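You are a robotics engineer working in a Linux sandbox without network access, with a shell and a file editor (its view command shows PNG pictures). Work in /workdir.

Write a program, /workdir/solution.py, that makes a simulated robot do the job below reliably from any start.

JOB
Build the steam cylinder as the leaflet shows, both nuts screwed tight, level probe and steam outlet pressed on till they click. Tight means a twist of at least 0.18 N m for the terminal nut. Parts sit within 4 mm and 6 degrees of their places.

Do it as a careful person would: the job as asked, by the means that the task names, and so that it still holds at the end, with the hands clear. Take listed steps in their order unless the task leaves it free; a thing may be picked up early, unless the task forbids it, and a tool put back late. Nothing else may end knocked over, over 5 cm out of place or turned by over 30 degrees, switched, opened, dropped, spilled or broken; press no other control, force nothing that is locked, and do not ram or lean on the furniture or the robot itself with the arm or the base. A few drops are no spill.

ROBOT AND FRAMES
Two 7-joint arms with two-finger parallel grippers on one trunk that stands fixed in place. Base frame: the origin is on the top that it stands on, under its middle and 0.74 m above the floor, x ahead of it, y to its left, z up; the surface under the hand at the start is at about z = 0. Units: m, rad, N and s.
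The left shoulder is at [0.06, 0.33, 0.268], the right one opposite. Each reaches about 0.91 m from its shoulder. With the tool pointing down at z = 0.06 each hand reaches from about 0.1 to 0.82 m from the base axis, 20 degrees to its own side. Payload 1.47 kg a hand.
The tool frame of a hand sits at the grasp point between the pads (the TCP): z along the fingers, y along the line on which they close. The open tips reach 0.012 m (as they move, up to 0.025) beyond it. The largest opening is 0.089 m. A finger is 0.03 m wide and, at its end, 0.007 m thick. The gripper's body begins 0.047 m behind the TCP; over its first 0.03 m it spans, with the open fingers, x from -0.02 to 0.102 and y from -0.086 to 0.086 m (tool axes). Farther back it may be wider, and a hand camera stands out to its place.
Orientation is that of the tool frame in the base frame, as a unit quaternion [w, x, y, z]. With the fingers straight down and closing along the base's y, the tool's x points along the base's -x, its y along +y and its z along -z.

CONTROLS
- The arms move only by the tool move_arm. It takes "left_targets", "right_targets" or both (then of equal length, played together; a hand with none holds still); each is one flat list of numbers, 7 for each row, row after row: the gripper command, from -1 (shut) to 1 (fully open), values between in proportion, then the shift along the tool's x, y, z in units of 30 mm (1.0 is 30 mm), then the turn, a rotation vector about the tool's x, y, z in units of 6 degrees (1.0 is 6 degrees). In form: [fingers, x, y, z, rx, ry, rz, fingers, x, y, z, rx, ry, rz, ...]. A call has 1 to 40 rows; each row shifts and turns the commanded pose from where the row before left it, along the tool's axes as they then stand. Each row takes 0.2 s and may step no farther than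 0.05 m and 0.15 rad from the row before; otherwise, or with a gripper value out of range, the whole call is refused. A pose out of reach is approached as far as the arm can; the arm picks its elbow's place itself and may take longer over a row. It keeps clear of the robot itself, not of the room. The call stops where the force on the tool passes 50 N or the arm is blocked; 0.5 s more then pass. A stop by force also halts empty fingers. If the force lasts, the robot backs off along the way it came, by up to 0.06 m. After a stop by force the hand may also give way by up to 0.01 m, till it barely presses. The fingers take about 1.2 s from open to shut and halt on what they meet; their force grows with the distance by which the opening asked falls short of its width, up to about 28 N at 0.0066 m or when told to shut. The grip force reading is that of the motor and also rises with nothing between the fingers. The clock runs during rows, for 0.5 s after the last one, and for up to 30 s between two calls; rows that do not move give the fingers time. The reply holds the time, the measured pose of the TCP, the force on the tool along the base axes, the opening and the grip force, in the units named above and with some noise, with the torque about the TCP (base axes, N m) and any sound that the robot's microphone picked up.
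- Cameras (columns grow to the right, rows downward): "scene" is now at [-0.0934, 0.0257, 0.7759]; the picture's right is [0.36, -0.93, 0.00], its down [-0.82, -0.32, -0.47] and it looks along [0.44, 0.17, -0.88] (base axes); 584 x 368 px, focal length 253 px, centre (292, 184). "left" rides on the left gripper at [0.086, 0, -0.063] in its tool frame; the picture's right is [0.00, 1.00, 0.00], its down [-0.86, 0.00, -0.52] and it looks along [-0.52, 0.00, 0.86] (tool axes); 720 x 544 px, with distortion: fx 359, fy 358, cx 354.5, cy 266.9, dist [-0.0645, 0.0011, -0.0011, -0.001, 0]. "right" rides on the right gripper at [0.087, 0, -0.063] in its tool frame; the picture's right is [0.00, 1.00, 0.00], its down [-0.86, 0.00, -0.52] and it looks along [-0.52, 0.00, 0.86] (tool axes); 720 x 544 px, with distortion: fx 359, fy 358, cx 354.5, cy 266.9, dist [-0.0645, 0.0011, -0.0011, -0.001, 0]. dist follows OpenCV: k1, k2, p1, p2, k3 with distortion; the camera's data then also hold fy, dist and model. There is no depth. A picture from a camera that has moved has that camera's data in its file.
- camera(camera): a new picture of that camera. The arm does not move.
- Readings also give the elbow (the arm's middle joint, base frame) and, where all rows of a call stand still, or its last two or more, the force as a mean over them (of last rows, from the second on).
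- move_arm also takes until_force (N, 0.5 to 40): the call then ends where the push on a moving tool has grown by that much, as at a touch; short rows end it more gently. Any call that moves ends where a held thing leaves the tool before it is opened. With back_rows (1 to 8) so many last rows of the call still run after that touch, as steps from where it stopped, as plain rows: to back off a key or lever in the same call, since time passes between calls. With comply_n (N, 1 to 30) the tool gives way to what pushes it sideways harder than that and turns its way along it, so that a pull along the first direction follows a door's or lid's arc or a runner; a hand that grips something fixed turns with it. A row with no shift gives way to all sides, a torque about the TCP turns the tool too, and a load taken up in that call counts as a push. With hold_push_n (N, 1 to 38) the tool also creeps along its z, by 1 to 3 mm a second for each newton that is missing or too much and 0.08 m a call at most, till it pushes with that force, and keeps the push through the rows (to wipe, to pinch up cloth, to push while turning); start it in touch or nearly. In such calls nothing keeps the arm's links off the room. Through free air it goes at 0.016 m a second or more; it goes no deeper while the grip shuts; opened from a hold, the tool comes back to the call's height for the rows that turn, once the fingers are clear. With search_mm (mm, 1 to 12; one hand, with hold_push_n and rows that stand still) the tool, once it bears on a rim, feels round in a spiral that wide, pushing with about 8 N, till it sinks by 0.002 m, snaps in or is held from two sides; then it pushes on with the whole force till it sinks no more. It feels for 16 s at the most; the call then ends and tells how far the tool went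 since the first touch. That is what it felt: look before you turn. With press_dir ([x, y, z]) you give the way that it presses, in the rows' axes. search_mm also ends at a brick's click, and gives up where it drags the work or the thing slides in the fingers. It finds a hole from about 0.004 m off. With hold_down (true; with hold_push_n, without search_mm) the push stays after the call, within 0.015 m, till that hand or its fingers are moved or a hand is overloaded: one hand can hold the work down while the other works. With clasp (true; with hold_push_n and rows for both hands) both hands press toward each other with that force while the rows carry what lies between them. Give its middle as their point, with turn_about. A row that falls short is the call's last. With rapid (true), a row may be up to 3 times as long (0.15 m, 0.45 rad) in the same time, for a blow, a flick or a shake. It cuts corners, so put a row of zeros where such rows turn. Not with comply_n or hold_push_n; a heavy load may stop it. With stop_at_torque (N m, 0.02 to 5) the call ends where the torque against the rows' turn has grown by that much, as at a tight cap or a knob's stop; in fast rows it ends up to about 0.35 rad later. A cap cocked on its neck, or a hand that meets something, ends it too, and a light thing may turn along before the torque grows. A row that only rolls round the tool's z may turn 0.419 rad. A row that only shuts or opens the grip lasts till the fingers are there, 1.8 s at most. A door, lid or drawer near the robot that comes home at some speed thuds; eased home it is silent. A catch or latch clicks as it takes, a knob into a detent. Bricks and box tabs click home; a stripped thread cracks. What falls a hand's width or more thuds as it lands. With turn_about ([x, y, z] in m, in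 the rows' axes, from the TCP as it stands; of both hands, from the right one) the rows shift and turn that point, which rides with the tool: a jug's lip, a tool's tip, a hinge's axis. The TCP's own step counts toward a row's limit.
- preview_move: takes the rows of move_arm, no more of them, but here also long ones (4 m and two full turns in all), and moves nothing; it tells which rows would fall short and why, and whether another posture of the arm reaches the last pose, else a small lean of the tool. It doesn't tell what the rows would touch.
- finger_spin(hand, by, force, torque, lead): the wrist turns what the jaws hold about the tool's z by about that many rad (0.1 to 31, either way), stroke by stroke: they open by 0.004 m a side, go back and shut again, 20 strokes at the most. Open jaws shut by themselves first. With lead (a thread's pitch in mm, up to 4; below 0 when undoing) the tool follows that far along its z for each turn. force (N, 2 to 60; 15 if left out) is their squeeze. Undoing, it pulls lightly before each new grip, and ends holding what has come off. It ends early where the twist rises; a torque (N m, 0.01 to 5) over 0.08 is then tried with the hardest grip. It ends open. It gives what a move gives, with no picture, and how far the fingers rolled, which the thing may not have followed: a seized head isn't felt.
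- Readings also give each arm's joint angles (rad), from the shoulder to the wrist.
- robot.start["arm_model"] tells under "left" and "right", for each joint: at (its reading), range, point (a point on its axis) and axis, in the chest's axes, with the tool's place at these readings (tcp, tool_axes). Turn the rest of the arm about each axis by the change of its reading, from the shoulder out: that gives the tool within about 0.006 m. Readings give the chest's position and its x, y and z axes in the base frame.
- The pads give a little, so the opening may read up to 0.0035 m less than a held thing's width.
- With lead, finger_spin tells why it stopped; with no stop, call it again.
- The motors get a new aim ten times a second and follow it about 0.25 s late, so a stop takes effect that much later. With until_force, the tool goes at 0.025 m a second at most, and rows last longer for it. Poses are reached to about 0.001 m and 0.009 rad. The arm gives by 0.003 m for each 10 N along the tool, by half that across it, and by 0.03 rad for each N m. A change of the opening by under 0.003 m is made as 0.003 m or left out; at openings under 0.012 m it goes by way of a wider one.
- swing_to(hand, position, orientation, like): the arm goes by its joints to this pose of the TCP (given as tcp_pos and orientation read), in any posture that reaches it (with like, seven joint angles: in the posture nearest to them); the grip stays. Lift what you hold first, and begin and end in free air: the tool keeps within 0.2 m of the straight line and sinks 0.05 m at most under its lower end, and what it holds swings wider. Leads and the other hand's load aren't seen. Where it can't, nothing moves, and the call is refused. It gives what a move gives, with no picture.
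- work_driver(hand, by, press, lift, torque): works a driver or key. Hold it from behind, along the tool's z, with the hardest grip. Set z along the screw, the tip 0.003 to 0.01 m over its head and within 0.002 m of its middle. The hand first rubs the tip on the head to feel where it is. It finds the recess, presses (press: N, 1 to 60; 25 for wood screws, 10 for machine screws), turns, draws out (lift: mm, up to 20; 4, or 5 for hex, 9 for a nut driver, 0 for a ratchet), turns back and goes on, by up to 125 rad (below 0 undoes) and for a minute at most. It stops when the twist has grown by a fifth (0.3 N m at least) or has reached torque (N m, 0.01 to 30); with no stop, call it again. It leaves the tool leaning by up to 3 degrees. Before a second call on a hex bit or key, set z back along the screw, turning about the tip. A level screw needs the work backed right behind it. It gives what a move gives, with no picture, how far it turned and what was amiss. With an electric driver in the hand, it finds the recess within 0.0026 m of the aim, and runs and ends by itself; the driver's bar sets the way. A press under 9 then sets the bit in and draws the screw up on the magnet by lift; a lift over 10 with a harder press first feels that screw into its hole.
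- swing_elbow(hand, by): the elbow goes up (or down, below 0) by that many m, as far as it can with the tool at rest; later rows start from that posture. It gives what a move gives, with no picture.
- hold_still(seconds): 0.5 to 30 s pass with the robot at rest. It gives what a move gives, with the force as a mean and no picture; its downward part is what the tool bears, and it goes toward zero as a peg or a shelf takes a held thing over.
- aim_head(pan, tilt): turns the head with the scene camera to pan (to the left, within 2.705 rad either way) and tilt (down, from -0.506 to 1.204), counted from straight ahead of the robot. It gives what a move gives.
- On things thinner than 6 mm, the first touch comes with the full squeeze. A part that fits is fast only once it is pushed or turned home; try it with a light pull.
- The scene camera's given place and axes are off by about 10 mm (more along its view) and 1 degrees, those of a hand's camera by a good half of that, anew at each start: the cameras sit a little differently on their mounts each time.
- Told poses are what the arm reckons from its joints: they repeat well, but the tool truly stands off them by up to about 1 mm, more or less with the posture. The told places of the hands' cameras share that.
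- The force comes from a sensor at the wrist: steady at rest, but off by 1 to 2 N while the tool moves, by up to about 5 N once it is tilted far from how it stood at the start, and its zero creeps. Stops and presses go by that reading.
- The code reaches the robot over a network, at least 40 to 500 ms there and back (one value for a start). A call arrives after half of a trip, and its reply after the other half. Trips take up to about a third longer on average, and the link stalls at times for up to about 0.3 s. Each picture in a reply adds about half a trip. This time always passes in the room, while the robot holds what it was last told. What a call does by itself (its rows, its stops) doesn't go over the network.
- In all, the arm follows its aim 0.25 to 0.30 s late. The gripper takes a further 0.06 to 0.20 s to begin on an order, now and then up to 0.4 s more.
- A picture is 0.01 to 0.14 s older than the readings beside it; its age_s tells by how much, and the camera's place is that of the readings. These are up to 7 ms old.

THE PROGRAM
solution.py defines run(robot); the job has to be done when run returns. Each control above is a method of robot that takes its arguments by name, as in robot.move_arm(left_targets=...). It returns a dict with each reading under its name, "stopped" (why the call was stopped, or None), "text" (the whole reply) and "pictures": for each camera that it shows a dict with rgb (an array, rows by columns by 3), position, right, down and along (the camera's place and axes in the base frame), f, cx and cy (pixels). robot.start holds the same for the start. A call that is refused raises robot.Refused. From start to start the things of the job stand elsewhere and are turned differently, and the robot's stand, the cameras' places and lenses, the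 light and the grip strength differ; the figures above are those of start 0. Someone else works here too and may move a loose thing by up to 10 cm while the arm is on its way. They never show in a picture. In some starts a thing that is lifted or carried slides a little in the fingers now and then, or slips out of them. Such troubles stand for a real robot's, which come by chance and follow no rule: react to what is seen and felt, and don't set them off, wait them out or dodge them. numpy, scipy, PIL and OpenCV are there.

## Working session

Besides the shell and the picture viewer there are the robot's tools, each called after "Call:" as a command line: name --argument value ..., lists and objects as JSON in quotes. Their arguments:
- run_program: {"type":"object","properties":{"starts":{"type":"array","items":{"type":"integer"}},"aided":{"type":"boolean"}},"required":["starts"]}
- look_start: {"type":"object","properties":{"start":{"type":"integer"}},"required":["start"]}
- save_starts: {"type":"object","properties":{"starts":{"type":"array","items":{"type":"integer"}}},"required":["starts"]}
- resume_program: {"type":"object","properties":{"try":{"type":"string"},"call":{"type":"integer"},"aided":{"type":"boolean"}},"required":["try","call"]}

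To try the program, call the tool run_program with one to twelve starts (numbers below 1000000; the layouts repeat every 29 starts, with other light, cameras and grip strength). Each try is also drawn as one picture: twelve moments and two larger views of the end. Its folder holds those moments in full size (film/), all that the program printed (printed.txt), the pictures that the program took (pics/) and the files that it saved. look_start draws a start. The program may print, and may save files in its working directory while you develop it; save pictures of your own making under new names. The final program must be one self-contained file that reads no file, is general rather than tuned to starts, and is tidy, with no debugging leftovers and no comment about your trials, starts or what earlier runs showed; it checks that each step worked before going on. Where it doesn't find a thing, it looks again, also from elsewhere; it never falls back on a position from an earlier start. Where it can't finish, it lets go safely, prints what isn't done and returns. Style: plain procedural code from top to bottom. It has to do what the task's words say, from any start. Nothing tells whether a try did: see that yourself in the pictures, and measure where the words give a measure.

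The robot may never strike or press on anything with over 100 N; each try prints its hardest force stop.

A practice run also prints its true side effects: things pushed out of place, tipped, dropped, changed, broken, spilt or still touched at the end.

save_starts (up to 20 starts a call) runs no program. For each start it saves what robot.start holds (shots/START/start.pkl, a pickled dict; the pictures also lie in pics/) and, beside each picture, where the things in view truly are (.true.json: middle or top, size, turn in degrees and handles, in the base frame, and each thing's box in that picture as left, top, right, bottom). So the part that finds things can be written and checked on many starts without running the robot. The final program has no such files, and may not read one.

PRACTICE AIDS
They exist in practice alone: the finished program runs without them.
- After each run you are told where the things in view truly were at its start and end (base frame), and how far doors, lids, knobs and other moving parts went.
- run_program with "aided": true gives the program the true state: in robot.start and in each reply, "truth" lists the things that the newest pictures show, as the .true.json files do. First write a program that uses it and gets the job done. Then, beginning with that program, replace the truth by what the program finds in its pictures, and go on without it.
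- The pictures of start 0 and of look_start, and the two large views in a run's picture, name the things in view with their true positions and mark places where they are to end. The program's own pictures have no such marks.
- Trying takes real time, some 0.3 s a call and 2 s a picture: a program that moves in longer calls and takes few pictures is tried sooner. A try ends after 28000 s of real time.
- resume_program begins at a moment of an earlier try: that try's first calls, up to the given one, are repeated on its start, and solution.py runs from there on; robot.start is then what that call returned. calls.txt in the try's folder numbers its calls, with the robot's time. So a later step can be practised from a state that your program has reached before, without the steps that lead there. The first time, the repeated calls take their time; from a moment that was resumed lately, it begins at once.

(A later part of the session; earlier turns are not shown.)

Call:
run_program --starts '[2,6,9,13,14,21,23,24]' --aided true

```text
start 2: the program ran to its end; ended at 753 s after 449 calls; force stops 0; side effects: steam gasket is still touched; picture: runs/036_start2/film.png
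truly, at the start (base frame, m): tall strainer middle [0.397, -0.123, 0.066], turned -64.0 degrees; electrode middle [0.43, 0.018, 0.092], turned -90.0 degrees; electrode middle [0.43, -0.047, 0.092], turned -90.0 degrees; spacer bar middle [0.225, 0.18, 0.027], turned -90.0 degrees; rim gasket middle [0.27, 0.37, 0.025], turned -90.0 degrees; cylinder lid middle [0.44, 0.37, 0.024], turned -90.0 degrees; sealing washer middle [0.32, 0.02, 0.024], turned -90.0 degrees; sealing washer middle [0.32, -0.04, 0.024], turned -90.0 degrees; terminal nut middle [0.217, -0.179, 0.019], turned -109.0 degrees; terminal nut middle [0.187, 0.075, 0.019], turned -145.0 degrees; level probe middle [0.201, -0.062, 0.02], turned -38.0 degrees; steam outlet middle [0.224, -0.014, 0.027], turned -84.0 degrees; cylinder shell middle [0.355, 0.18, 0.081], turned -90.0 degrees; cylinder kit board middle [0.355, 0.18, 0.024], turned -90.0 degrees; cylinder leaflet middle [0.642, 0.383, 0.133], turned -89.0 degrees; blue work t-shirt middle [0.358, -0.358, 0.048], its own corners (two of the hem, then the upper outer ends) [[0.349, -0.265, 0.009], [0.377, -0.369, 0.006], [0.228, -0.278, 0.016], [0.417, -0.289, 0.005]], the middle of its top edge [0.325, -0.467, 0.009], 12% lying open
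truly, at the end (base frame, m): tall strainer middle [0.355, 0.18, 0.078], turned -28.0 degrees; electrode middle [0.355, 0.13, 0.104], turned -90.0 degrees; electrode middle [0.355, 0.23, 0.104], turned -90.0 degrees; spacer bar middle [0.354, 0.18, 0.117], turned 90.0 degrees; rim gasket middle [0.37, 0.173, 0.15], turned -108.0 degrees; cylinder lid middle [0.44, 0.37, 0.024], turned -90.0 degrees; sealing washer middle [0.32, 0.02, 0.024], turned -90.0 degrees; sealing washer middle [0.32, -0.04, 0.024], turned -90.0 degrees; terminal nut middle [0.217, -0.179, 0.019], turned -109.0 degrees; terminal nut middle [0.187, 0.075, 0.019], turned -145.0 degrees; level probe middle [0.201, -0.062, 0.02], turned -38.0 degrees; steam outlet middle [0.224, -0.014, 0.027], turned -84.0 degrees; cylinder shell middle [0.355, 0.18, 0.081], turned -90.0 degrees; cylinder kit board middle [0.355, 0.18, 0.024], turned -90.0 degrees; cylinder leaflet middle [0.642, 0.383, 0.133], turned -89.0 degrees; blue work t-shirt middle [0.358, -0.358, 0.048], its own corners (two of the hem, then the upper outer ends) [[0.349, -0.265, 0.009], [0.377, -0.369, 0.006], [0.228, -0.278, 0.016], [0.417, -0.289, 0.005]], the middle of its top edge [0.325, -0.467, 0.009], 12% lying open

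start 6: the program ran to its end; ended at 504 s after 300 calls; force stops 0; side effects: none; picture: runs/036_start6/film.png
truly, at the start (base frame, m): tall strainer middle [0.497, -0.056, 0.066], turned 8.0 degrees; electrode middle [0.43, 0.018, 0.092], turned -90.0 degrees; electrode middle [0.43, -0.047, 0.092], turned -90.0 degrees; spacer bar middle [0.225, 0.18, 0.027], turned -90.0 degrees; rim gasket middle [0.27, 0.37, 0.025], turned -90.0 degrees; cylinder lid middle [0.44, 0.37, 0.024], turned -90.0 degrees; sealing washer middle [0.32, 0.02, 0.024], turned -90.0 degrees; sealing washer middle [0.32, -0.04, 0.024], turned -90.0 degrees; terminal nut middle [0.34, -0.17, 0.019], turned 167.0 degrees; terminal nut middle [0.26, -0.117, 0.019], turned 177.0 degrees; level probe middle [0.216, -0.168, 0.02], turned -8.0 degrees; steam outlet middle [0.273, -0.2, 0.027], turned 177.0 degrees; cylinder shell middle [0.355, 0.18, 0.081], turned -90.0 degrees; cylinder kit board middle [0.355, 0.18, 0.024], turned -90.0 degrees; cylinder leaflet middle [0.638, 0.382, 0.133], turned -90.0 degrees; blue work t-shirt middle [0.358, -0.358, 0.048], its own corners (two of the hem, then the upper outer ends) [[0.349, -0.265, 0.009], [0.377, -0.368, 0.006], [0.228, -0.277, 0.016], [0.417, -0.289, 0.005]], the middle of its top edge [0.326, -0.467, 0.009], 12% lying open
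truly, at the end (base frame, m): tall strainer middle [0.355, 0.18, 0.078], turned 35.0 degrees; electrode middle [0.355, 0.13, 0.104], turned -90.0 degrees; electrode middle [0.355, 0.23, 0.104], turned -90.0 degrees; spacer bar middle [0.355, 0.18, 0.117], turned 90.0 degrees; rim gasket middle [0.355, 0.18, 0.14], turned -126.0 degrees; cylinder lid middle [0.44, 0.37, 0.024], turned -90.0 degrees; sealing washer middle [0.32, 0.02, 0.024], turned -90.0 degrees; sealing washer middle [0.32, -0.04, 0.024], turned -90.0 degrees; terminal nut middle [0.34, -0.17, 0.019], turned 167.0 degrees; terminal nut middle [0.26, -0.117, 0.019], turned 177.0 degrees; level probe middle [0.216, -0.168, 0.02], turned -8.0 degrees; steam outlet middle [0.273, -0.2, 0.027], turned 177.0 degrees; cylinder leaflet middle [0.638, 0.382, 0.133], turned -90.0 degrees; cylinder shell middle [0.355, 0.18, 0.081], turned -90.0 degrees; cylinder kit board middle [0.355, 0.18, 0.024], turned -90.0 degrees; red lead middle [0.381, 0.651, 0.003]

start 9: the program ran to its end; ended at 982 s after 490 calls; force stops 0; side effects: none; picture: runs/036_start9/film.png
truly, at the start (base frame, m): tall strainer middle [0.431, -0.197, 0.066], turned -156.0 degrees; electrode middle [0.43, 0.018, 0.092], turned -90.0 degrees; electrode middle [0.43, -0.047, 0.092], turned -90.0 degrees; spacer bar middle [0.225, 0.18, 0.027], turned -90.0 degrees; rim gasket middle [0.27, 0.37, 0.025], turned -90.0 degrees; cylinder lid middle [0.44, 0.37, 0.024], turned -90.0 degrees; sealing washer middle [0.32, 0.02, 0.024], turned -90.0 degrees; sealing washer middle [0.32, -0.04, 0.024], turned -90.0 degrees; terminal nut middle [0.221, -0.114, 0.019], turned 11.0 degrees; terminal nut middle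 [0.258, -0.062, 0.019], turned 165.0 degrees; level probe middle [0.217, -0.157, 0.02], turned 55.0 degrees; steam outlet middle [0.328, -0.083, 0.027], turned -103.0 degrees; cylinder shell middle [0.355, 0.18, 0.081], turned -90.0 degrees; cylinder kit board middle [0.355, 0.18, 0.024], turned -90.0 degrees; blue work t-shirt middle [0.358, -0.358, 0.048], its own corners (two of the hem, then the upper outer ends) [[0.349, -0.265, 0.009], [0.377, -0.368, 0.006], [0.228, -0.277, 0.016], [0.417, -0.289, 0.005]], the middle of its top edge [0.326, -0.467, 0.009], 12% lying open; white laundry tote middle [0.335, -0.366, 0.038], turned -180.0 degrees
truly, at the end (base frame, m): tall strainer middle [0.355, 0.18, 0.078], turned -118.0 degrees; electrode middle [0.355, 0.23, 0.104], turned -90.0 degrees; electrode middle [0.355, 0.13, 0.104], turned -90.0 degrees; spacer bar middle [0.355, 0.18, 0.117], turned 90.0 degrees; rim gasket middle [0.356, 0.117, 0.117], turned 9.0 degrees; cylinder lid middle [0.44, 0.37, 0.024], turned -90.0 degrees; sealing washer middle [0.32, 0.02, 0.024], turned -90.0 degrees; sealing washer middle [0.32, -0.04, 0.024], turned -90.0 degrees; terminal nut middle [0.221, -0.114, 0.019], turned 11.0 degrees; terminal nut middle [0.258, -0.062, 0.019], turned 165.0 degrees; level probe middle [0.217, -0.157, 0.02], turned 55.0 degrees; steam outlet middle [0.328, -0.083, 0.027], turned -103.0 degrees; cylinder shell middle [0.355, 0.18, 0.081], turned -90.0 degrees; cylinder kit board middle [0.355, 0.18, 0.024], turned -90.0 degrees; blue work t-shirt middle [0.358, -0.358, 0.048], its own corners (two of the hem, then the upper outer ends) [[0.349, -0.265, 0.009], [0.377, -0.368, 0.006], [0.228, -0.277, 0.016], [0.417, -0.289, 0.005]],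 the middle of its top edge [0.326, -0.467, 0.009], 12% lying open; white laundry tote middle [0.335, -0.366, 0.038], turned -180.0 degrees

start 13: the program ran to its end; ended at 1224 s after 678 calls; force stops 0; side effects: none; picture: runs/036_start13/film.png
truly, at the start (base frame, m): tall strainer middle [0.481, -0.097, 0.066], turned 166.0 degrees; electrode middle [0.43, 0.018, 0.092], turned -90.0 degrees; electrode middle [0.43, -0.047, 0.092], turned -90.0 degrees; spacer bar middle [0.225, 0.18, 0.027], turned -90.0 degrees; rim gasket middle [0.27, 0.37, 0.025], turned -90.0 degrees; cylinder lid middle [0.44, 0.37, 0.024], turned -90.0 degrees; sealing washer middle [0.32, 0.02, 0.024], turned -90.0 degrees; sealing washer middle [0.32, -0.04, 0.024], turned -90.0 degrees; terminal nut middle [0.268, 0.036, 0.019], turned -143.0 degrees; terminal nut middle [0.207, -0.085, 0.019], turned 0.0 degrees; level probe middle [0.209, -0.145, 0.02], turned -57.0 degrees; steam outlet middle [0.213, -0.032, 0.027], turned 62.0 degrees; cylinder shell middle [0.355, 0.18, 0.081], turned -90.0 degrees; cylinder kit board middle [0.355, 0.18, 0.024], turned -90.0 degrees; cylinder leaflet middle [0.639, 0.411, 0.133], turned -90.0 degrees; blue work t-shirt middle [0.358, -0.358, 0.048], its own corners (two of the hem, then the upper outer ends) [[0.349, -0.265, 0.009], [0.377, -0.368, 0.006], [0.228, -0.277, 0.016], [0.417, -0.289, 0.005]], the middle of its top edge [0.326, -0.467, 0.009], 12% lying open
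truly, at the end (base frame, m): tall strainer middle [0.356, 0.18, 0.078], turned -169.0 degrees; electrode middle [0.355, 0.132, 0.104], turned -90.0 degrees; electrode middle [0.355, 0.232, 0.104], turned -90.0 degrees; spacer bar middle [0.355, 0.182, 0.117], turned 90.0 degrees; rim gasket middle [0.355, 0.18, 0.14], turned -156.0 degrees; cylinder lid middle [0.44, 0.37, 0.024], turned -90.0 degrees; sealing washer middle [0.32, 0.02, 0.024], turned -90.0 degrees; sealing washer middle [0.32, -0.04, 0.024], turned -90.0 degrees; terminal nut middle [0.268, 0.036, 0.019], turned -143.0 degrees; terminal nut middle [0.207, -0.085, 0.019], turned 0.0 degrees; level probe middle [0.209, -0.145, 0.02], turned -57.0 degrees; steam outlet middle [0.213, -0.032, 0.027], turned 62.0 degrees; cylinder shell middle [0.355, 0.18, 0.081], turned -90.0 degrees; cylinder kit board middle [0.355, 0.18, 0.024], turned -90.0 degrees; blue work t-shirt middle [0.358, -0.358, 0.048], its own corners (two of the hem, then the upper outer ends) [[0.349, -0.265, 0.009], [0.377, -0.368, 0.006], [0.228, -0.277, 0.016], [0.417, -0.289, 0.005]], the middle of its top edge [0.326, -0.467, 0.009], 12% lying open; white laundry tote middle [0.335, -0.366, 0.038], turned -180.0 degrees

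start 14: the program ran to its end; ended at 1020 s after 661 calls; force stops 0; side effects: none; picture: runs/036_start14/film.png
truly, at the start (base frame, m): tall strainer middle [0.487, -0.28, 0.066], turned 124.0 degrees; electrode middle [0.43, -0.082, 0.092], turned -90.0 degrees; electrode middle [0.43, -0.147, 0.092], turned -90.0 degrees; spacer bar middle [0.225, 0.08, 0.027], turned -90.0 degrees; rim gasket middle [0.27, 0.27, 0.025], turned -90.0 degrees; cylinder lid middle [0.44, 0.27, 0.024], turned -90.0 degrees; sealing washer middle [0.32, -0.08, 0.024], turned -90.0 degrees; sealing washer middle [0.32, -0.14, 0.024], turned -90.0 degrees; terminal nut middle [0.282, -0.221, 0.019], turned -61.0 degrees; terminal nut middle [0.222, -0.022, 0.019], turned 135.0 degrees; level probe middle [0.208, -0.099, 0.02], turned -95.0 degrees; steam outlet middle [0.297, -0.29, 0.027], turned -114.0 degrees; cylinder shell middle [0.355, 0.08, 0.081], turned -90.0 degrees; cylinder kit board middle [0.355, 0.08, 0.024], turned -90.0 degrees; blue work t-shirt middle [0.358, -0.458, 0.048], its own corners (two of the hem, then the upper outer ends) [[0.349, -0.365, 0.009], [0.377, -0.469, 0.006], [0.228, -0.378, 0.016], [0.417, -0.389, 0.005]], the middle of its top edge [0.325, -0.567, 0.009], 12% lying open; white laundry tote middle [0.335, -0.466, 0.038], turned -180.0 degrees
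truly, at the end (base frame, m): tall strainer middle [0.355, 0.08, 0.078], turned 180.0 degrees; electrode middle [0.355, 0.031, 0.104], turned -90.0 degrees; electrode middle [0.355, 0.131, 0.104], turned -90.0 degrees; spacer bar middle [0.356, 0.081, 0.117], turned 90.0 degrees; rim gasket middle [0.355, 0.08, 0.14], turned -3.0 degrees; cylinder lid middle [0.44, 0.27, 0.024], turned -90.0 degrees; sealing washer middle [0.32, -0.08, 0.024], turned -90.0 degrees; sealing washer middle [0.32, -0.14, 0.024], turned -90.0 degrees; terminal nut middle [0.282, -0.221, 0.019], turned -60.0 degrees; terminal nut middle [0.222, -0.022, 0.019], turned 135.0 degrees; level probe middle [0.208, -0.099, 0.02], turned -95.0 degrees; steam outlet middle [0.297, -0.29, 0.027], turned -114.0 degrees; cylinder shell middle [0.355, 0.08, 0.081], turned -90.0 degrees; blue work t-shirt middle [0.358, -0.458, 0.048], its own corners (two of the hem, then the upper outer ends) [[0.349, -0.365, 0.009], [0.377, -0.469, 0.006], [0.228, -0.378, 0.016], [0.417, -0.389, 0.005]], the middle of its top edge [0.325, -0.567, 0.009], 12% lying open; cylinder kit board middle [0.355, 0.08, 0.024], turned -90.0 degrees; white laundry tote middle [0.335, -0.466, 0.038], turned -180.0 degrees

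start 21: the program ran to its end; ended at 631 s after 347 calls; force stops 0; side effects: none; picture: runs/036_start21/film.png
truly, at the start (base frame, m): tall strainer middle [0.479, 0.154, 0.066], turned -97.0 degrees; electrode middle [0.43, 0.018, 0.092], turned -90.0 degrees; electrode middle [0.43, -0.047, 0.092], turned -90.0 degrees; spacer bar middle [0.225, 0.18, 0.027], turned -90.0 degrees; rim gasket middle [0.27, 0.37, 0.025], turned -90.0 degrees; cylinder lid middle [0.44, 0.37, 0.024], turned -90.0 degrees; sealing washer middle [0.32, 0.02, 0.024], turned -90.0 degrees; sealing washer middle [0.32, -0.04, 0.024], turned -90.0 degrees; terminal nut middle [0.275, -0.042, 0.019], turned -126.0 degrees; terminal nut middle [0.318, -0.163, 0.019], turned -4.0 degrees; level probe middle [0.207, -0.169, 0.02], turned -7.0 degrees; steam outlet middle [0.239, -0.124, 0.027], turned -176.0 degrees; cylinder shell middle [0.355, 0.18, 0.081], turned -90.0 degrees; blue work t-shirt middle [0.358, -0.358, 0.048], its own corners (two of the hem, then the upper outer ends) [[0.349, -0.265, 0.009], [0.377, -0.368, 0.006], [0.228, -0.277, 0.016], [0.417, -0.289, 0.005]], the middle of its top edge [0.326, -0.467, 0.009], 12% lying open; white laundry tote middle [0.335, -0.366, 0.038], turned -180.0 degrees; cylinder kit board middle [0.355, 0.18, 0.024], turned -90.0 degrees
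truly, at the end (base frame, m): tall strainer middle [0.353, 0.177, 0.079], turned -104.0 degrees; electrode middle [0.355, 0.232, 0.104], turned -90.0 degrees; spacer bar middle [0.371, 0.201, 0.069], turned -22.0 degrees; rim gasket middle [0.27, 0.37, 0.025], turned -90.0 degrees; cylinder lid middle [0.44, 0.37, 0.024], turned -90.0 degrees; sealing washer middle [0.32, 0.02, 0.024], turned -90.0 degrees; sealing washer middle [0.32, -0.04, 0.024], turned -90.0 degrees; terminal nut middle [0.275, -0.042, 0.019], turned -126.0 degrees; terminal nut middle [0.318, -0.163, 0.019], turned -4.0 degrees; level probe middle [0.207, -0.169, 0.02], turned -7.0 degrees; steam outlet middle [0.239, -0.124, 0.027], turned -176.0 degrees; blue work t-shirt middle [0.358, -0.358, 0.048], its own corners (two of the hem, then the upper outer ends) [[0.349, -0.265, 0.009], [0.377, -0.368, 0.006], [0.228, -0.277, 0.016], [0.417, -0.289, 0.005]], the middle of its top edge [0.326, -0.467, 0.009], 12% lying open; white laundry tote middle [0.335, -0.366, 0.038], turned -180.0 degrees; cylinder shell middle [0.355, 0.18, 0.081], turned -90.0 degrees; cylinder kit board middle [0.355, 0.18, 0.024], turned -90.0 degrees

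start 23: the program ran to its end; ended at 720 s after 406 calls; force stops 0; side effects: none; picture: runs/036_start23/film.png
truly, at the start (base frame, m): tall strainer middle [0.471, 0.135, 0.066], turned -47.0 degrees; electrode middle [0.43, 0.018, 0.092], turned -90.0 degrees; electrode middle [0.43, -0.047, 0.092], turned -90.0 degrees; spacer bar middle [0.225, 0.18, 0.027], turned -90.0 degrees; rim gasket middle [0.27, 0.37, 0.025], turned -90.0 degrees; cylinder lid middle [0.44, 0.37, 0.024], turned -90.0 degrees; sealing washer middle [0.32, 0.02, 0.024], turned -90.0 degrees; sealing washer middle [0.32, -0.04, 0.024], turned -90.0 degrees; terminal nut middle [0.201, -0.137, 0.019], turned -165.0 degrees; terminal nut middle [0.275, -0.085, 0.019], turned 93.0 degrees; level probe middle [0.284, -0.032, 0.02], turned 110.0 degrees; steam outlet middle [0.2, -0.052, 0.027], turned 34.0 degrees; cylinder shell middle [0.355, 0.18, 0.081], turned -90.0 degrees; cylinder kit board middle [0.355, 0.18, 0.024], turned -90.0 degrees; blue work t-shirt middle [0.358, -0.358, 0.048], its own corners (two of the hem, then the upper outer ends) [[0.349, -0.265, 0.009], [0.377, -0.369, 0.006], [0.228, -0.278, 0.016], [0.417, -0.289, 0.005]], the middle of its top edge [0.325, -0.467, 0.009], 12% lying open; white laundry tote middle [0.335, -0.366, 0.038], turned -180.0 degrees
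truly, at the end (base frame, m): tall strainer middle [0.355, 0.18, 0.078], turned -57.0 degrees; electrode middle [0.355, 0.13, 0.104], turned -90.0 degrees; electrode middle [0.355, 0.23, 0.104], turned -90.0 degrees; spacer bar middle [0.416, 0.169, 0.087], turned -13.0 degrees; rim gasket middle [0.27, 0.37, 0.025], turned -90.0 degrees; cylinder lid middle [0.44, 0.37, 0.024], turned -90.0 degrees; sealing washer middle [0.32, 0.02, 0.024], turned -90.0 degrees; sealing washer middle [0.32, -0.04, 0.024], turned -90.0 degrees; terminal nut middle [0.201, -0.137, 0.019], turned -165.0 degrees; terminal nut middle [0.275, -0.085, 0.019], turned 93.0 degrees; level probe middle [0.284, -0.032, 0.02], turned 110.0 degrees; steam outlet middle [0.2, -0.052, 0.027], turned 34.0 degrees; cylinder shell middle [0.355, 0.18, 0.081], turned -90.0 degrees; cylinder kit board middle [0.355, 0.18, 0.024], turned -90.0 degrees; blue work t-shirt middle [0.358, -0.358, 0.048], its own corners (two of the hem, then the upper outer ends) [[0.349, -0.265, 0.009], [0.377, -0.369, 0.006], [0.228, -0.278, 0.016], [0.417, -0.289, 0.005]], the middle of its top edge [0.325, -0.467, 0.009], 12% lying open; white laundry tote middle [0.335, -0.366, 0.038], turned -180.0 degrees

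start 24: the program ran to its end; ended at 1015 s after 653 calls; force stops 0; side effects: none; picture: runs/036_start24/film.png
truly, at the start (base frame, m): tall strainer middle [0.479, -0.172, 0.066], turned 28.0 degrees; electrode middle [0.43, 0.018, 0.092], turned -90.0 degrees; electrode middle [0.43, -0.047, 0.092], turned -90.0 degrees; spacer bar middle [0.225, 0.18, 0.027], turned -90.0 degrees; rim gasket middle [0.27, 0.37, 0.025], turned -90.0 degrees; cylinder lid middle [0.44, 0.37, 0.024], turned -90.0 degrees; sealing washer middle [0.32, 0.02, 0.024], turned -90.0 degrees; sealing washer middle [0.32, -0.04, 0.024], turned -90.0 degrees; terminal nut middle [0.224, -0.148, 0.019], turned -169.0 degrees; terminal nut middle [0.229, -0.059, 0.019], turned -166.0 degrees; level probe middle [0.276, -0.097, 0.02], turned -43.0 degrees; steam outlet middle [0.262, -0.216, 0.027], turned -61.0 degrees; cylinder shell middle [0.355, 0.18, 0.081], turned -90.0 degrees; cylinder kit board middle [0.355, 0.18, 0.024], turned -90.0 degrees; cylinder leaflet middle [0.639, 0.403, 0.133], turned -91.0 degrees; blue work t-shirt middle [0.358, -0.358, 0.048], its own corners (two of the hem, then the upper outer ends) [[0.349, -0.265, 0.009], [0.377, -0.368, 0.006], [0.228, -0.277, 0.016], [0.417, -0.289, 0.005]], the middle of its top edge [0.326, -0.467, 0.009], 12% lying open
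truly, at the end (base frame, m): tall strainer middle [0.355, 0.18, 0.078], turned 72.0 degrees; electrode middle [0.355, 0.132, 0.104], turned -90.0 degrees; electrode middle [0.355, 0.232, 0.104], turned -90.0 degrees; spacer bar middle [0.355, 0.182, 0.117], turned 90.0 degrees; rim gasket middle [0.354, 0.18, 0.14], turned -39.0 degrees; cylinder lid middle [0.44, 0.37, 0.024], turned -90.0 degrees; sealing washer middle [0.32, 0.02, 0.024], turned -90.0 degrees; sealing washer middle [0.32, -0.04, 0.024], turned -90.0 degrees; terminal nut middle [0.224, -0.148, 0.019], turned -169.0 degrees; terminal nut middle [0.229, -0.059, 0.019], turned -166.0 degrees; level probe middle [0.276, -0.099, 0.02], turned -97.0 degrees; steam outlet middle [0.262, -0.216, 0.027], turned -61.0 degrees; cylinder shell middle [0.355, 0.18, 0.081], turned -90.0 degrees; cylinder kit board middle [0.355, 0.18, 0.024], turned -90.0 degrees; blue work t-shirt middle [0.358, -0.358, 0.048], its own corners (two of the hem, then the upper outer ends) [[0.349, -0.265, 0.009], [0.377, -0.368, 0.006], [0.228, -0.277, 0.016], [0.417, -0.289, 0.005]], the middle of its top edge [0.326, -0.467, 0.009], 12% lying open; white laundry tote middle [0.335, -0.366, 0.038], turned -180.0 degrees
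```

```bash
cd /workdir; for s in 2 9 13 14 24 6 21 23; do echo == $s; grep -E 'INJECT|RESULT (bar|gasket)|PRINT [^i]|DROP|identify.*(gasket|bar).* t[1-9][0-9]|Trace' runs/036_start$s/log.txt | cut -c1-150 | cut -c13-; done
```

```text
== 2
#142   DROP bar 1.9 s after pick at [223.3, 122.4, 47.2] now [222.9, 121.8, 76.5] move_arm False
#142 PRINT the bar has slipped
#186   DROP bar 10.5 s after pick at [222.2, 123.1, 48.0] now [444.0, -123.6, 288.8] swing_to True
#186 PRINT the left hand was stopped: stopped (left hand): the held thing left the tool; the commanded pose is now the measured one
#239 RESULT bar ok 2
#253   INJECT gasket [-0.2, 0.7, 241.8]
#279   identify v70,71 0.69 gasket [368.9, 183.2, 149.2] t15.8 h2 ERR [-1.1, -0.8, 0.2] true t15 y-116
#286 PRINT the fingers missed the gasket
#308   identify v79,80 0.69 gasket [367.3, 183.1, 148.7] t14.6 h14 ERR [-0.7, -0.9, 0.7] true t14 y-116
#314   DROP gasket 145.5 s after pick at [319.4, 419.5, 48.3] now [428.1, 200.1, 190.1] move_arm False
#314 PRINT the left hand was stopped: stopped in row 1 (left hand): the held thing left the tool; the commanded pose is now the measured o
#336   identify v88,89 0.73 gasket [367.4, 179.8, 148.9] t11.7 h-7 ERR [-0.6, -1.2, -0.1] true t11 y-114
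#342   DROP gasket 217.1 s after pick at [319.4, 419.5, 48.3] now [432.7, 182.0, 187.9] move_arm False
#342 PRINT the left hand was stopped: stopped in row 1 (left hand): the held thing left the tool; the commanded pose is now the measured o
#342 RESULT gasket FAILED [([0.368, 0.181, 0.149], 11, -114.0)]
== 9
#83   DROP electrode 2.8 s after pick at [430.7, -48.6, 158.3] now [430.3, -48.5, 206.8] move_arm False
#83 PRINT the electrode has slipped
#226 RESULT bar ok 0
#239   INJECT gasket [32.1, 78.1, 262.5]
#263   identify v65,66 0.66 gasket [387.8, 245.2, 118.0] t63.2 h64 ERR [0.8, 0.2, 0.0] true t63 y-167
#296   INJECT gasket [37.9, -38.2, 262.5]
#325   identify v78,79 0.53 gasket [356.4, 116.9, 116.8] t99.6 h93 ERR [0.4, -0.1, -0.2] true t80 y9
#325 PRINT no way was found to grip the gasket
#349   identify v86,87 0.62 gasket [356.6, 117.0, 116.3] t99.7 h93 ERR [0.6, 0.0, -0.7] true t80 y9
#349 PRINT no way was found to grip the gasket
#373   identify v94,95 0.54 gasket [356.5, 116.7, 116.7] t80.4 h-87 ERR [0.5, -0.3, -0.3] true t80 y9
#373 PRINT no way was found to grip the gasket
#373 RESULT gasket FAILED [([0.356, 0.117, 0.117], 80, 9.0)]
== 13
#192 RESULT bar ok 0
#205   INJECT gasket [101.0, -21.6, 262.3]
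#230   identify v54,55 0.72 gasket [516.6, 86.7, 24.3] t16.8 h-5 ERR [-0.4, 0.7, 0.3] true t163 y-103
#234   identify v56,57 0.70 gasket [516.4, 86.8, 24.1] t16.7 h-4 ERR [-0.6, 0.8, 0.1] true t163 y-103
#258   identify v60,61 0.70 gasket [475.9, -149.1, 14.7] t0.2 h1 ERR [0.9, -0.1, -0.3] true t180 y-170
#266   INJECT gasket [30.3, 68.9, 262.7]
#291   identify v69,70 0.13 gasket [359.1, 178.3, 151.9] t0.0 h-0 ERR [-12.9, -63.7, 34.9] true t104 y-173
#298   identify v71,72 0.62 gasket [371.2, 242.6, 116.4] t75.9 h75 ERR [-0.8, 0.6, -0.6] true t104 y-173
#323   identify v75,76 0.70 gasket [272.4, 380.0, 24.6] t0.1 h0 ERR [-0.6, -0.0, -0.4] true t180 y37
#331   INJECT gasket [16.4, -23.4, 262.5]
#356   identify v84,85 0.70 gasket [489.5, 92.3, 29.0] t11.4 h108 ERR [-0.5, 1.3, 0.0] true t11 y97
#362   identify v86,87 0.69 gasket [489.5, 92.6, 29.0] t11.3 h109 ERR [-0.5, 1.6, 0.0] true t11 y97
#392   INJECT gasket [59.2, 11.0, 262.4]
#419   identify v99,100 0.72 gasket [498.5, 170.2, 32.5] t14.1 h-13 ERR [-0.5, 1.2, -0.5] true t166 y-65
#427   identify v101,102 0.63 gasket [498.5, 170.0, 32.8] t14.6 h-13 ERR [-0.5, 1.0, -0.2] true t166 y-65
#434 PRINT the fingers missed the gasket
#457   identify v110,111 0.65 gasket [498.8, 169.4, 29.6] t12.0 h-1 ERR [-1.2, 1.4, -0.4] true t168 y-66
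#465   identify v112,113 0.67 gasket [499.0, 169.4, 29.5] t12.0 h-5 ERR [-1.0, 1.4, -0.5] true t168 y-66
#489   identify v116,117 0.74 gasket [476.4, -154.3, 14.6] t0.2 h0 ERR [0.4, 0.7, -0.4] true t180 y163
#514 RESULT gasket ok 5
== 14
#201 RESULT bar ok 0
#214   INJECT gasket [-75.8, -34.0, 262.4]
#242   identify v56,57 0.62 gasket [212.3, 3.0, 17.9] t6.0 h-1 ERR [-1.7, -1.0, -0.1] true t174 y-49
#259   identify v60,61 0.70 gasket [212.5, 3.2, 17.8] t6.1 h-6 ERR [-1.5, -0.8, -0.2] true t174 y-49
#284   identify v64,65 0.67 gasket [472.7, -250.3, 14.6] t0.1 h0 ERR [-1.3, -0.3, -0.4] true t180 y-171
#294   INJECT gasket [0.3, -0.7, 184.7]
#339   INJECT gasket [-52.4, 15.7, 262.0]
#366   identify v84,85 0.63 gasket [200.1, 40.8, 24.4] t17.2 h5 ERR [-1.9, -1.2, 0.4] true t17 y-57
#383   identify v88,89 0.66 gasket [199.9, 40.5, 24.6] t17.3 h6 ERR [-2.1, -1.5, 0.6] true t17 y-57
#416   DROP gasket 6.1 s after pick at [420.0, -194.3, 38.3] now [337.5, 23.3, 287.0] swing_to False
#416 PRINT the right hand was stopped: stopped (right hand): the held thing left the tool; the commanded pose is now the measured one
#442   identify v101,102 0.75 gasket [500.1, 15.0, 17.2] t6.0 h2 ERR [-0.9, -0.0, 0.2] true t174 y-24
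#450   identify v103,104 0.78 gasket [499.9, 14.8, 17.1] t5.8 h9 ERR [-1.1, -0.2, 0.1] true t174 y-24
#473   identify v107,108 0.75 gasket [472.9, -248.7, 14.6] t0.1 h0 ERR [-2.1, -0.7, -0.4] true t180 y-69
#495 RESULT gasket ok 4
== 24
#184 RESULT bar ok 0
#197   INJECT gasket [62.6, 19.4, 262.5]
#225   identify v52,53 0.65 gasket [499.5, 229.9, 38.1] t18.7 h6 ERR [-1.5, -1.1, 0.1] true t161 y-50
#235   identify v54,55 0.71 gasket [499.5, 230.0, 38.0] t18.5 h-10 ERR [-1.5, -1.0, 0.0] true t161 y-50
#261   identify v58,59 0.75 gasket [477.7, -153.3, 14.8] t0.2 h0 ERR [-1.3, -1.3, -0.2] true t180 y-67
#269   INJECT gasket [41.2, -23.3, 262.4]
#295   identify v67,68 0.09 gasket [361.0, 182.6, 153.0] t0.1 h-0 ERR [-37.0, 49.6, 25.0] true t121 y-50
#302   identify v69,70 0.71 gasket [396.7, 132.5, 128.0] t59.2 h-48 ERR [-1.3, -0.5, 0.0] true t121 y-50
#330   identify v73,74 0.74 gasket [468.9, -152.4, 14.8] t0.1 h0 ERR [-1.1, -1.4, -0.2] true t180 y-20
#338   INJECT gasket [32.2, 7.4, 262.4]
#408   INJECT gasket [83.7, -0.0, 262.3]
#435   identify v97,98 0.67 gasket [494.8, 182.5, 28.0] t10.5 h7 ERR [-2.2, -0.5, 0.0] true t170 y13
#443   identify v99,100 0.69 gasket [495.2, 182.4, 27.9] t10.4 h5 ERR [-1.8, -0.6, -0.1] true t170 y13
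#467   identify v103,104 0.75 gasket [472.9, -157.2, 14.8] t0.2 h0 ERR [-1.1, -1.2, -0.2] true t180 y-97
#492 RESULT gasket ok 4
== 6
#182 RESULT bar ok 0
#196   INJECT gasket [0.5, 0.2, 213.7]
#223 RESULT gasket ok 1
== 21
#179   INJECT bar [36.6, -22.3, 265.2]
#208   identify v46,47 0.39 bar [370.7, 200.9, 70.0] t40.8 h-21 ERR [-0.3, -0.1, 1.0] true t139 y-22
#208 PRINT no way was found to grip the bar
#229   identify v54,55 0.57 bar [370.5, 200.6, 70.8] t139.0 h159 ERR [-0.5, -0.4, 1.8] true t139 y-22
#229 PRINT no way was found to grip the bar
#252   identify v62,63 0.49 bar [370.7, 200.8, 70.0] t40.9 h-21 ERR [-0.3, -0.2, 1.0] true t139 y-22
#259 PRINT no way was found to grip the bar
#259 RESULT bar FAILED [([0.371, 0.201, 0.069], 139, -22.0)]
== 23
#60   DROP strainer 4.2 s after pick at [470.2, 133.9, 125.9] now [470.1, 134.3, 331.4] move_arm True
#60 PRINT the left hand was stopped: stopped in row 7 (left hand): the held thing left the tool; the commanded pose is now the measured on
#221   INJECT bar [14.1, 16.7, 264.9]
#251   identify v57,58 0.42 bar [415.4, 168.1, 87.4] t90.1 h-11 ERR [-0.6, -0.9, 0.4] true t90 y-13
#251 PRINT no way was found to grip the bar
#277   identify v65,66 0.36 bar [415.3, 168.0, 87.8] t90.1 h-11 ERR [-0.7, -1.0, 0.8] true t90 y-13
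#277 PRINT no way was found to grip the bar
#303   identify v73,74 0.37 bar [415.4, 168.0, 87.6] t90.1 h-11 ERR [-0.6, -1.0, 0.6] true t90 y-13
#303 PRINT no way was found to grip the bar
#303 RESULT bar FAILED [([0.416, 0.169, 0.087], 90, -13.0)]
```

```bash
cd /workdir && grep -A14 'INJECT gasket' runs/036_start2/log.txt | cut -c13-190; grep -E '#(28[2-6]|31[0-4]) ' runs/036_start2/calls.log | sed -e 's/ q \[[^]]*\]//' | cut -c13-220;  grep -A3 '#308   ident' runs/036_start2/log.txt | cut -c13-190; grep -B4 '#434 PRINT' runs/036_start13/log.txt | cut -c13-190; grep -E '#(43[1-4]) ' runs/036_start13/calls.log | sed -e 's/ q \[[^]]*\]//' | cut -c13-220
```

```text
#253   INJECT gasket [-0.2, 0.7, 241.8]
#255 PRINT injected
#255 STEP 4 gasket
#263   review v64,65 [354.5, 179.1, -0.1] -0.8 p[0.1, 0.4] c[-0.9, 50.2] s[-1.0, 50.5] c[0.3, -49.8] s[0.1, -49.9] [[0.355, 0.18, 0.081]]
#263   seated v64,65 0.17 None
#273   lead 0 v66,67,68,69 0.26 gasket [366.3, 183.8, 151.7] t0.0 h0 ERR [-3.7, -0.2, 2.7] true t15 y-116
#279   identify v70,71 0.69 gasket [368.9, 183.2, 149.2] t15.8 h2 ERR [-1.1, -0.8, 0.2] true t15 y-116
#279 stock 8 of 8 l[440, 369] t0 g[369, 183] t16 o[229, -13] t101 p[211, -49] t90 w[319, -40] t0 w[319, 20] t0 n[186, 74] t0 n[216, -179] t0
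#279   grasp left y-256 l0 [429.2, 198.7, 193.1] w 0.008400000000000001 open 0.0224 pad [0.0, 0.0, 23.8]
#283   follow v72 0.44 d [0.3, 0.5, -0.0] gasket [369.2, 183.7, 150.8] t15.8 h2 ERR [-0.8, -0.3, 1.8] true t15 y-116
#286 PRINT the fingers missed the gasket
#286 STEP 4 gasket
#293   review v73,74 [354.4, 179.2, -0.0] -0.8 p[0.3, 0.1] c[-0.7, 50.5] s[-0.9, 50.5] c[0.3, -49.9] s[0.3, -50.0] [[0.355, 0.18, 0.081]]
#293   seated v73,74 0.17 None
#308   identify v79,80 0.69 gasket [367.3, 183.1, 148.7] t14.6 h14 ERR [-0.7, -0.9, 0.7] true t14 y-116
#282 move_ l {'until_force': 8} p [417.3, 195.8, 235.8] y-256 l0 F [-0.1, 0.2, 0.2] w 0.0224 
#283 camera left
#284 move_ l {'until_force': 4} p [429.0, 198.6, 192.9] y-256 l0 F [-0.3, 0.0, 0.1] w 0.0224 
#285 move_ l  p [429.0, 198.6, 192.9] y-256 l0 F [-0.3, 0.1, 0.1] w 0.0 
#286 move_ l  p [429.0, 198.6, 192.9] y-256 l0 F [-0.3, 0.1, 0.1] w 0.0221 
#310 move_ l  p [427.9, 200.5, 281.0] y-74 l-0 F [0.0, 0.1, -0.1] w 0.0224 
#311 move_ l {'until_force': 8} p [428.0, 199.8, 236.6] y-74 l-0 F [-0.1, 0.2, 0.4] w 0.0224 
#312 camera left
#313 move_ l {'until_force': 4} p [428.1, 200.1, 190.1] y-74 l-0 F [-0.4, -0.1, 0.5] w 0.0224 
#314 move_ l  p [428.1, 200.1, 190.1] y-74 l-0 F [-0.5, -0.1, 0.5] w 0.0 stopped in row 1 (left hand): the held thing left the tool; the commanded pose is now the measured one
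#308   identify v79,80 0.69 gasket [367.3, 183.1, 148.7] t14.6 h14 ERR [-0.7, -0.9, 0.7] true t14 y-116
#308 stock 8 of 8 l[440, 369] t0 g[367, 183] t15 o[229, -13] t101 p[211, -49] t90 w[319, -40] t0 w[319, 20] t0 n[186, 74] t0 n[216, -179] t0
#308   grasp left y-74 l0 [428.1, 200.3, 191.1] w 0.008400000000000001 open 0.0224 pad [0.0, 0.0, 23.8]
#312   follow v81 0.47 d [0.5, -0.1, -0.0] gasket [367.8, 183.0, 150.1] t14.6 h14 ERR [-0.2, -1.0, 2.1] true t14 y-116
#419 stock 8 of 8 l[439, 371] t0 g[499, 170] t14 o[209, -29] t101 p[224, -136] t90 w[322, -40] t0 w[321, 21] t0 n[208, -85] t0 n[269, 37] t0
#427   identify v101,102 0.63 gasket [498.5, 170.0, 32.8] t14.6 h-13 ERR [-0.5, 1.0, -0.2] true t166 y-65
#427   grasp left y87 l0 [561.5, 166.6, 73.7] w 0.008400000000000001 open 0.0224 pad [0.0, 0.0, 23.8]
#431   follow v103 0.59 d [-0.1, 0.0, 0.0] gasket [498.4, 170.0, 32.8] t14.6 h-13 ERR [-0.6, 1.0, -0.2] true t166 y-65
#434 PRINT the fingers missed the gasket
#431 camera left
#432 move_ l {'until_force': 4} p [561.1, 166.4, 72.5] y87 l0 F [-0.5, 0.2, 0.8] w 0.0228 
#433 move_ l  p [561.2, 166.5, 72.7] y87 l0 F [-0.4, 0.0, 0.6] w 0.0 
#434 move_ l  p [561.1, 166.3, 72.5] y87 l0 F [-0.6, 0.3, 0.6] w 0.0219 
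```

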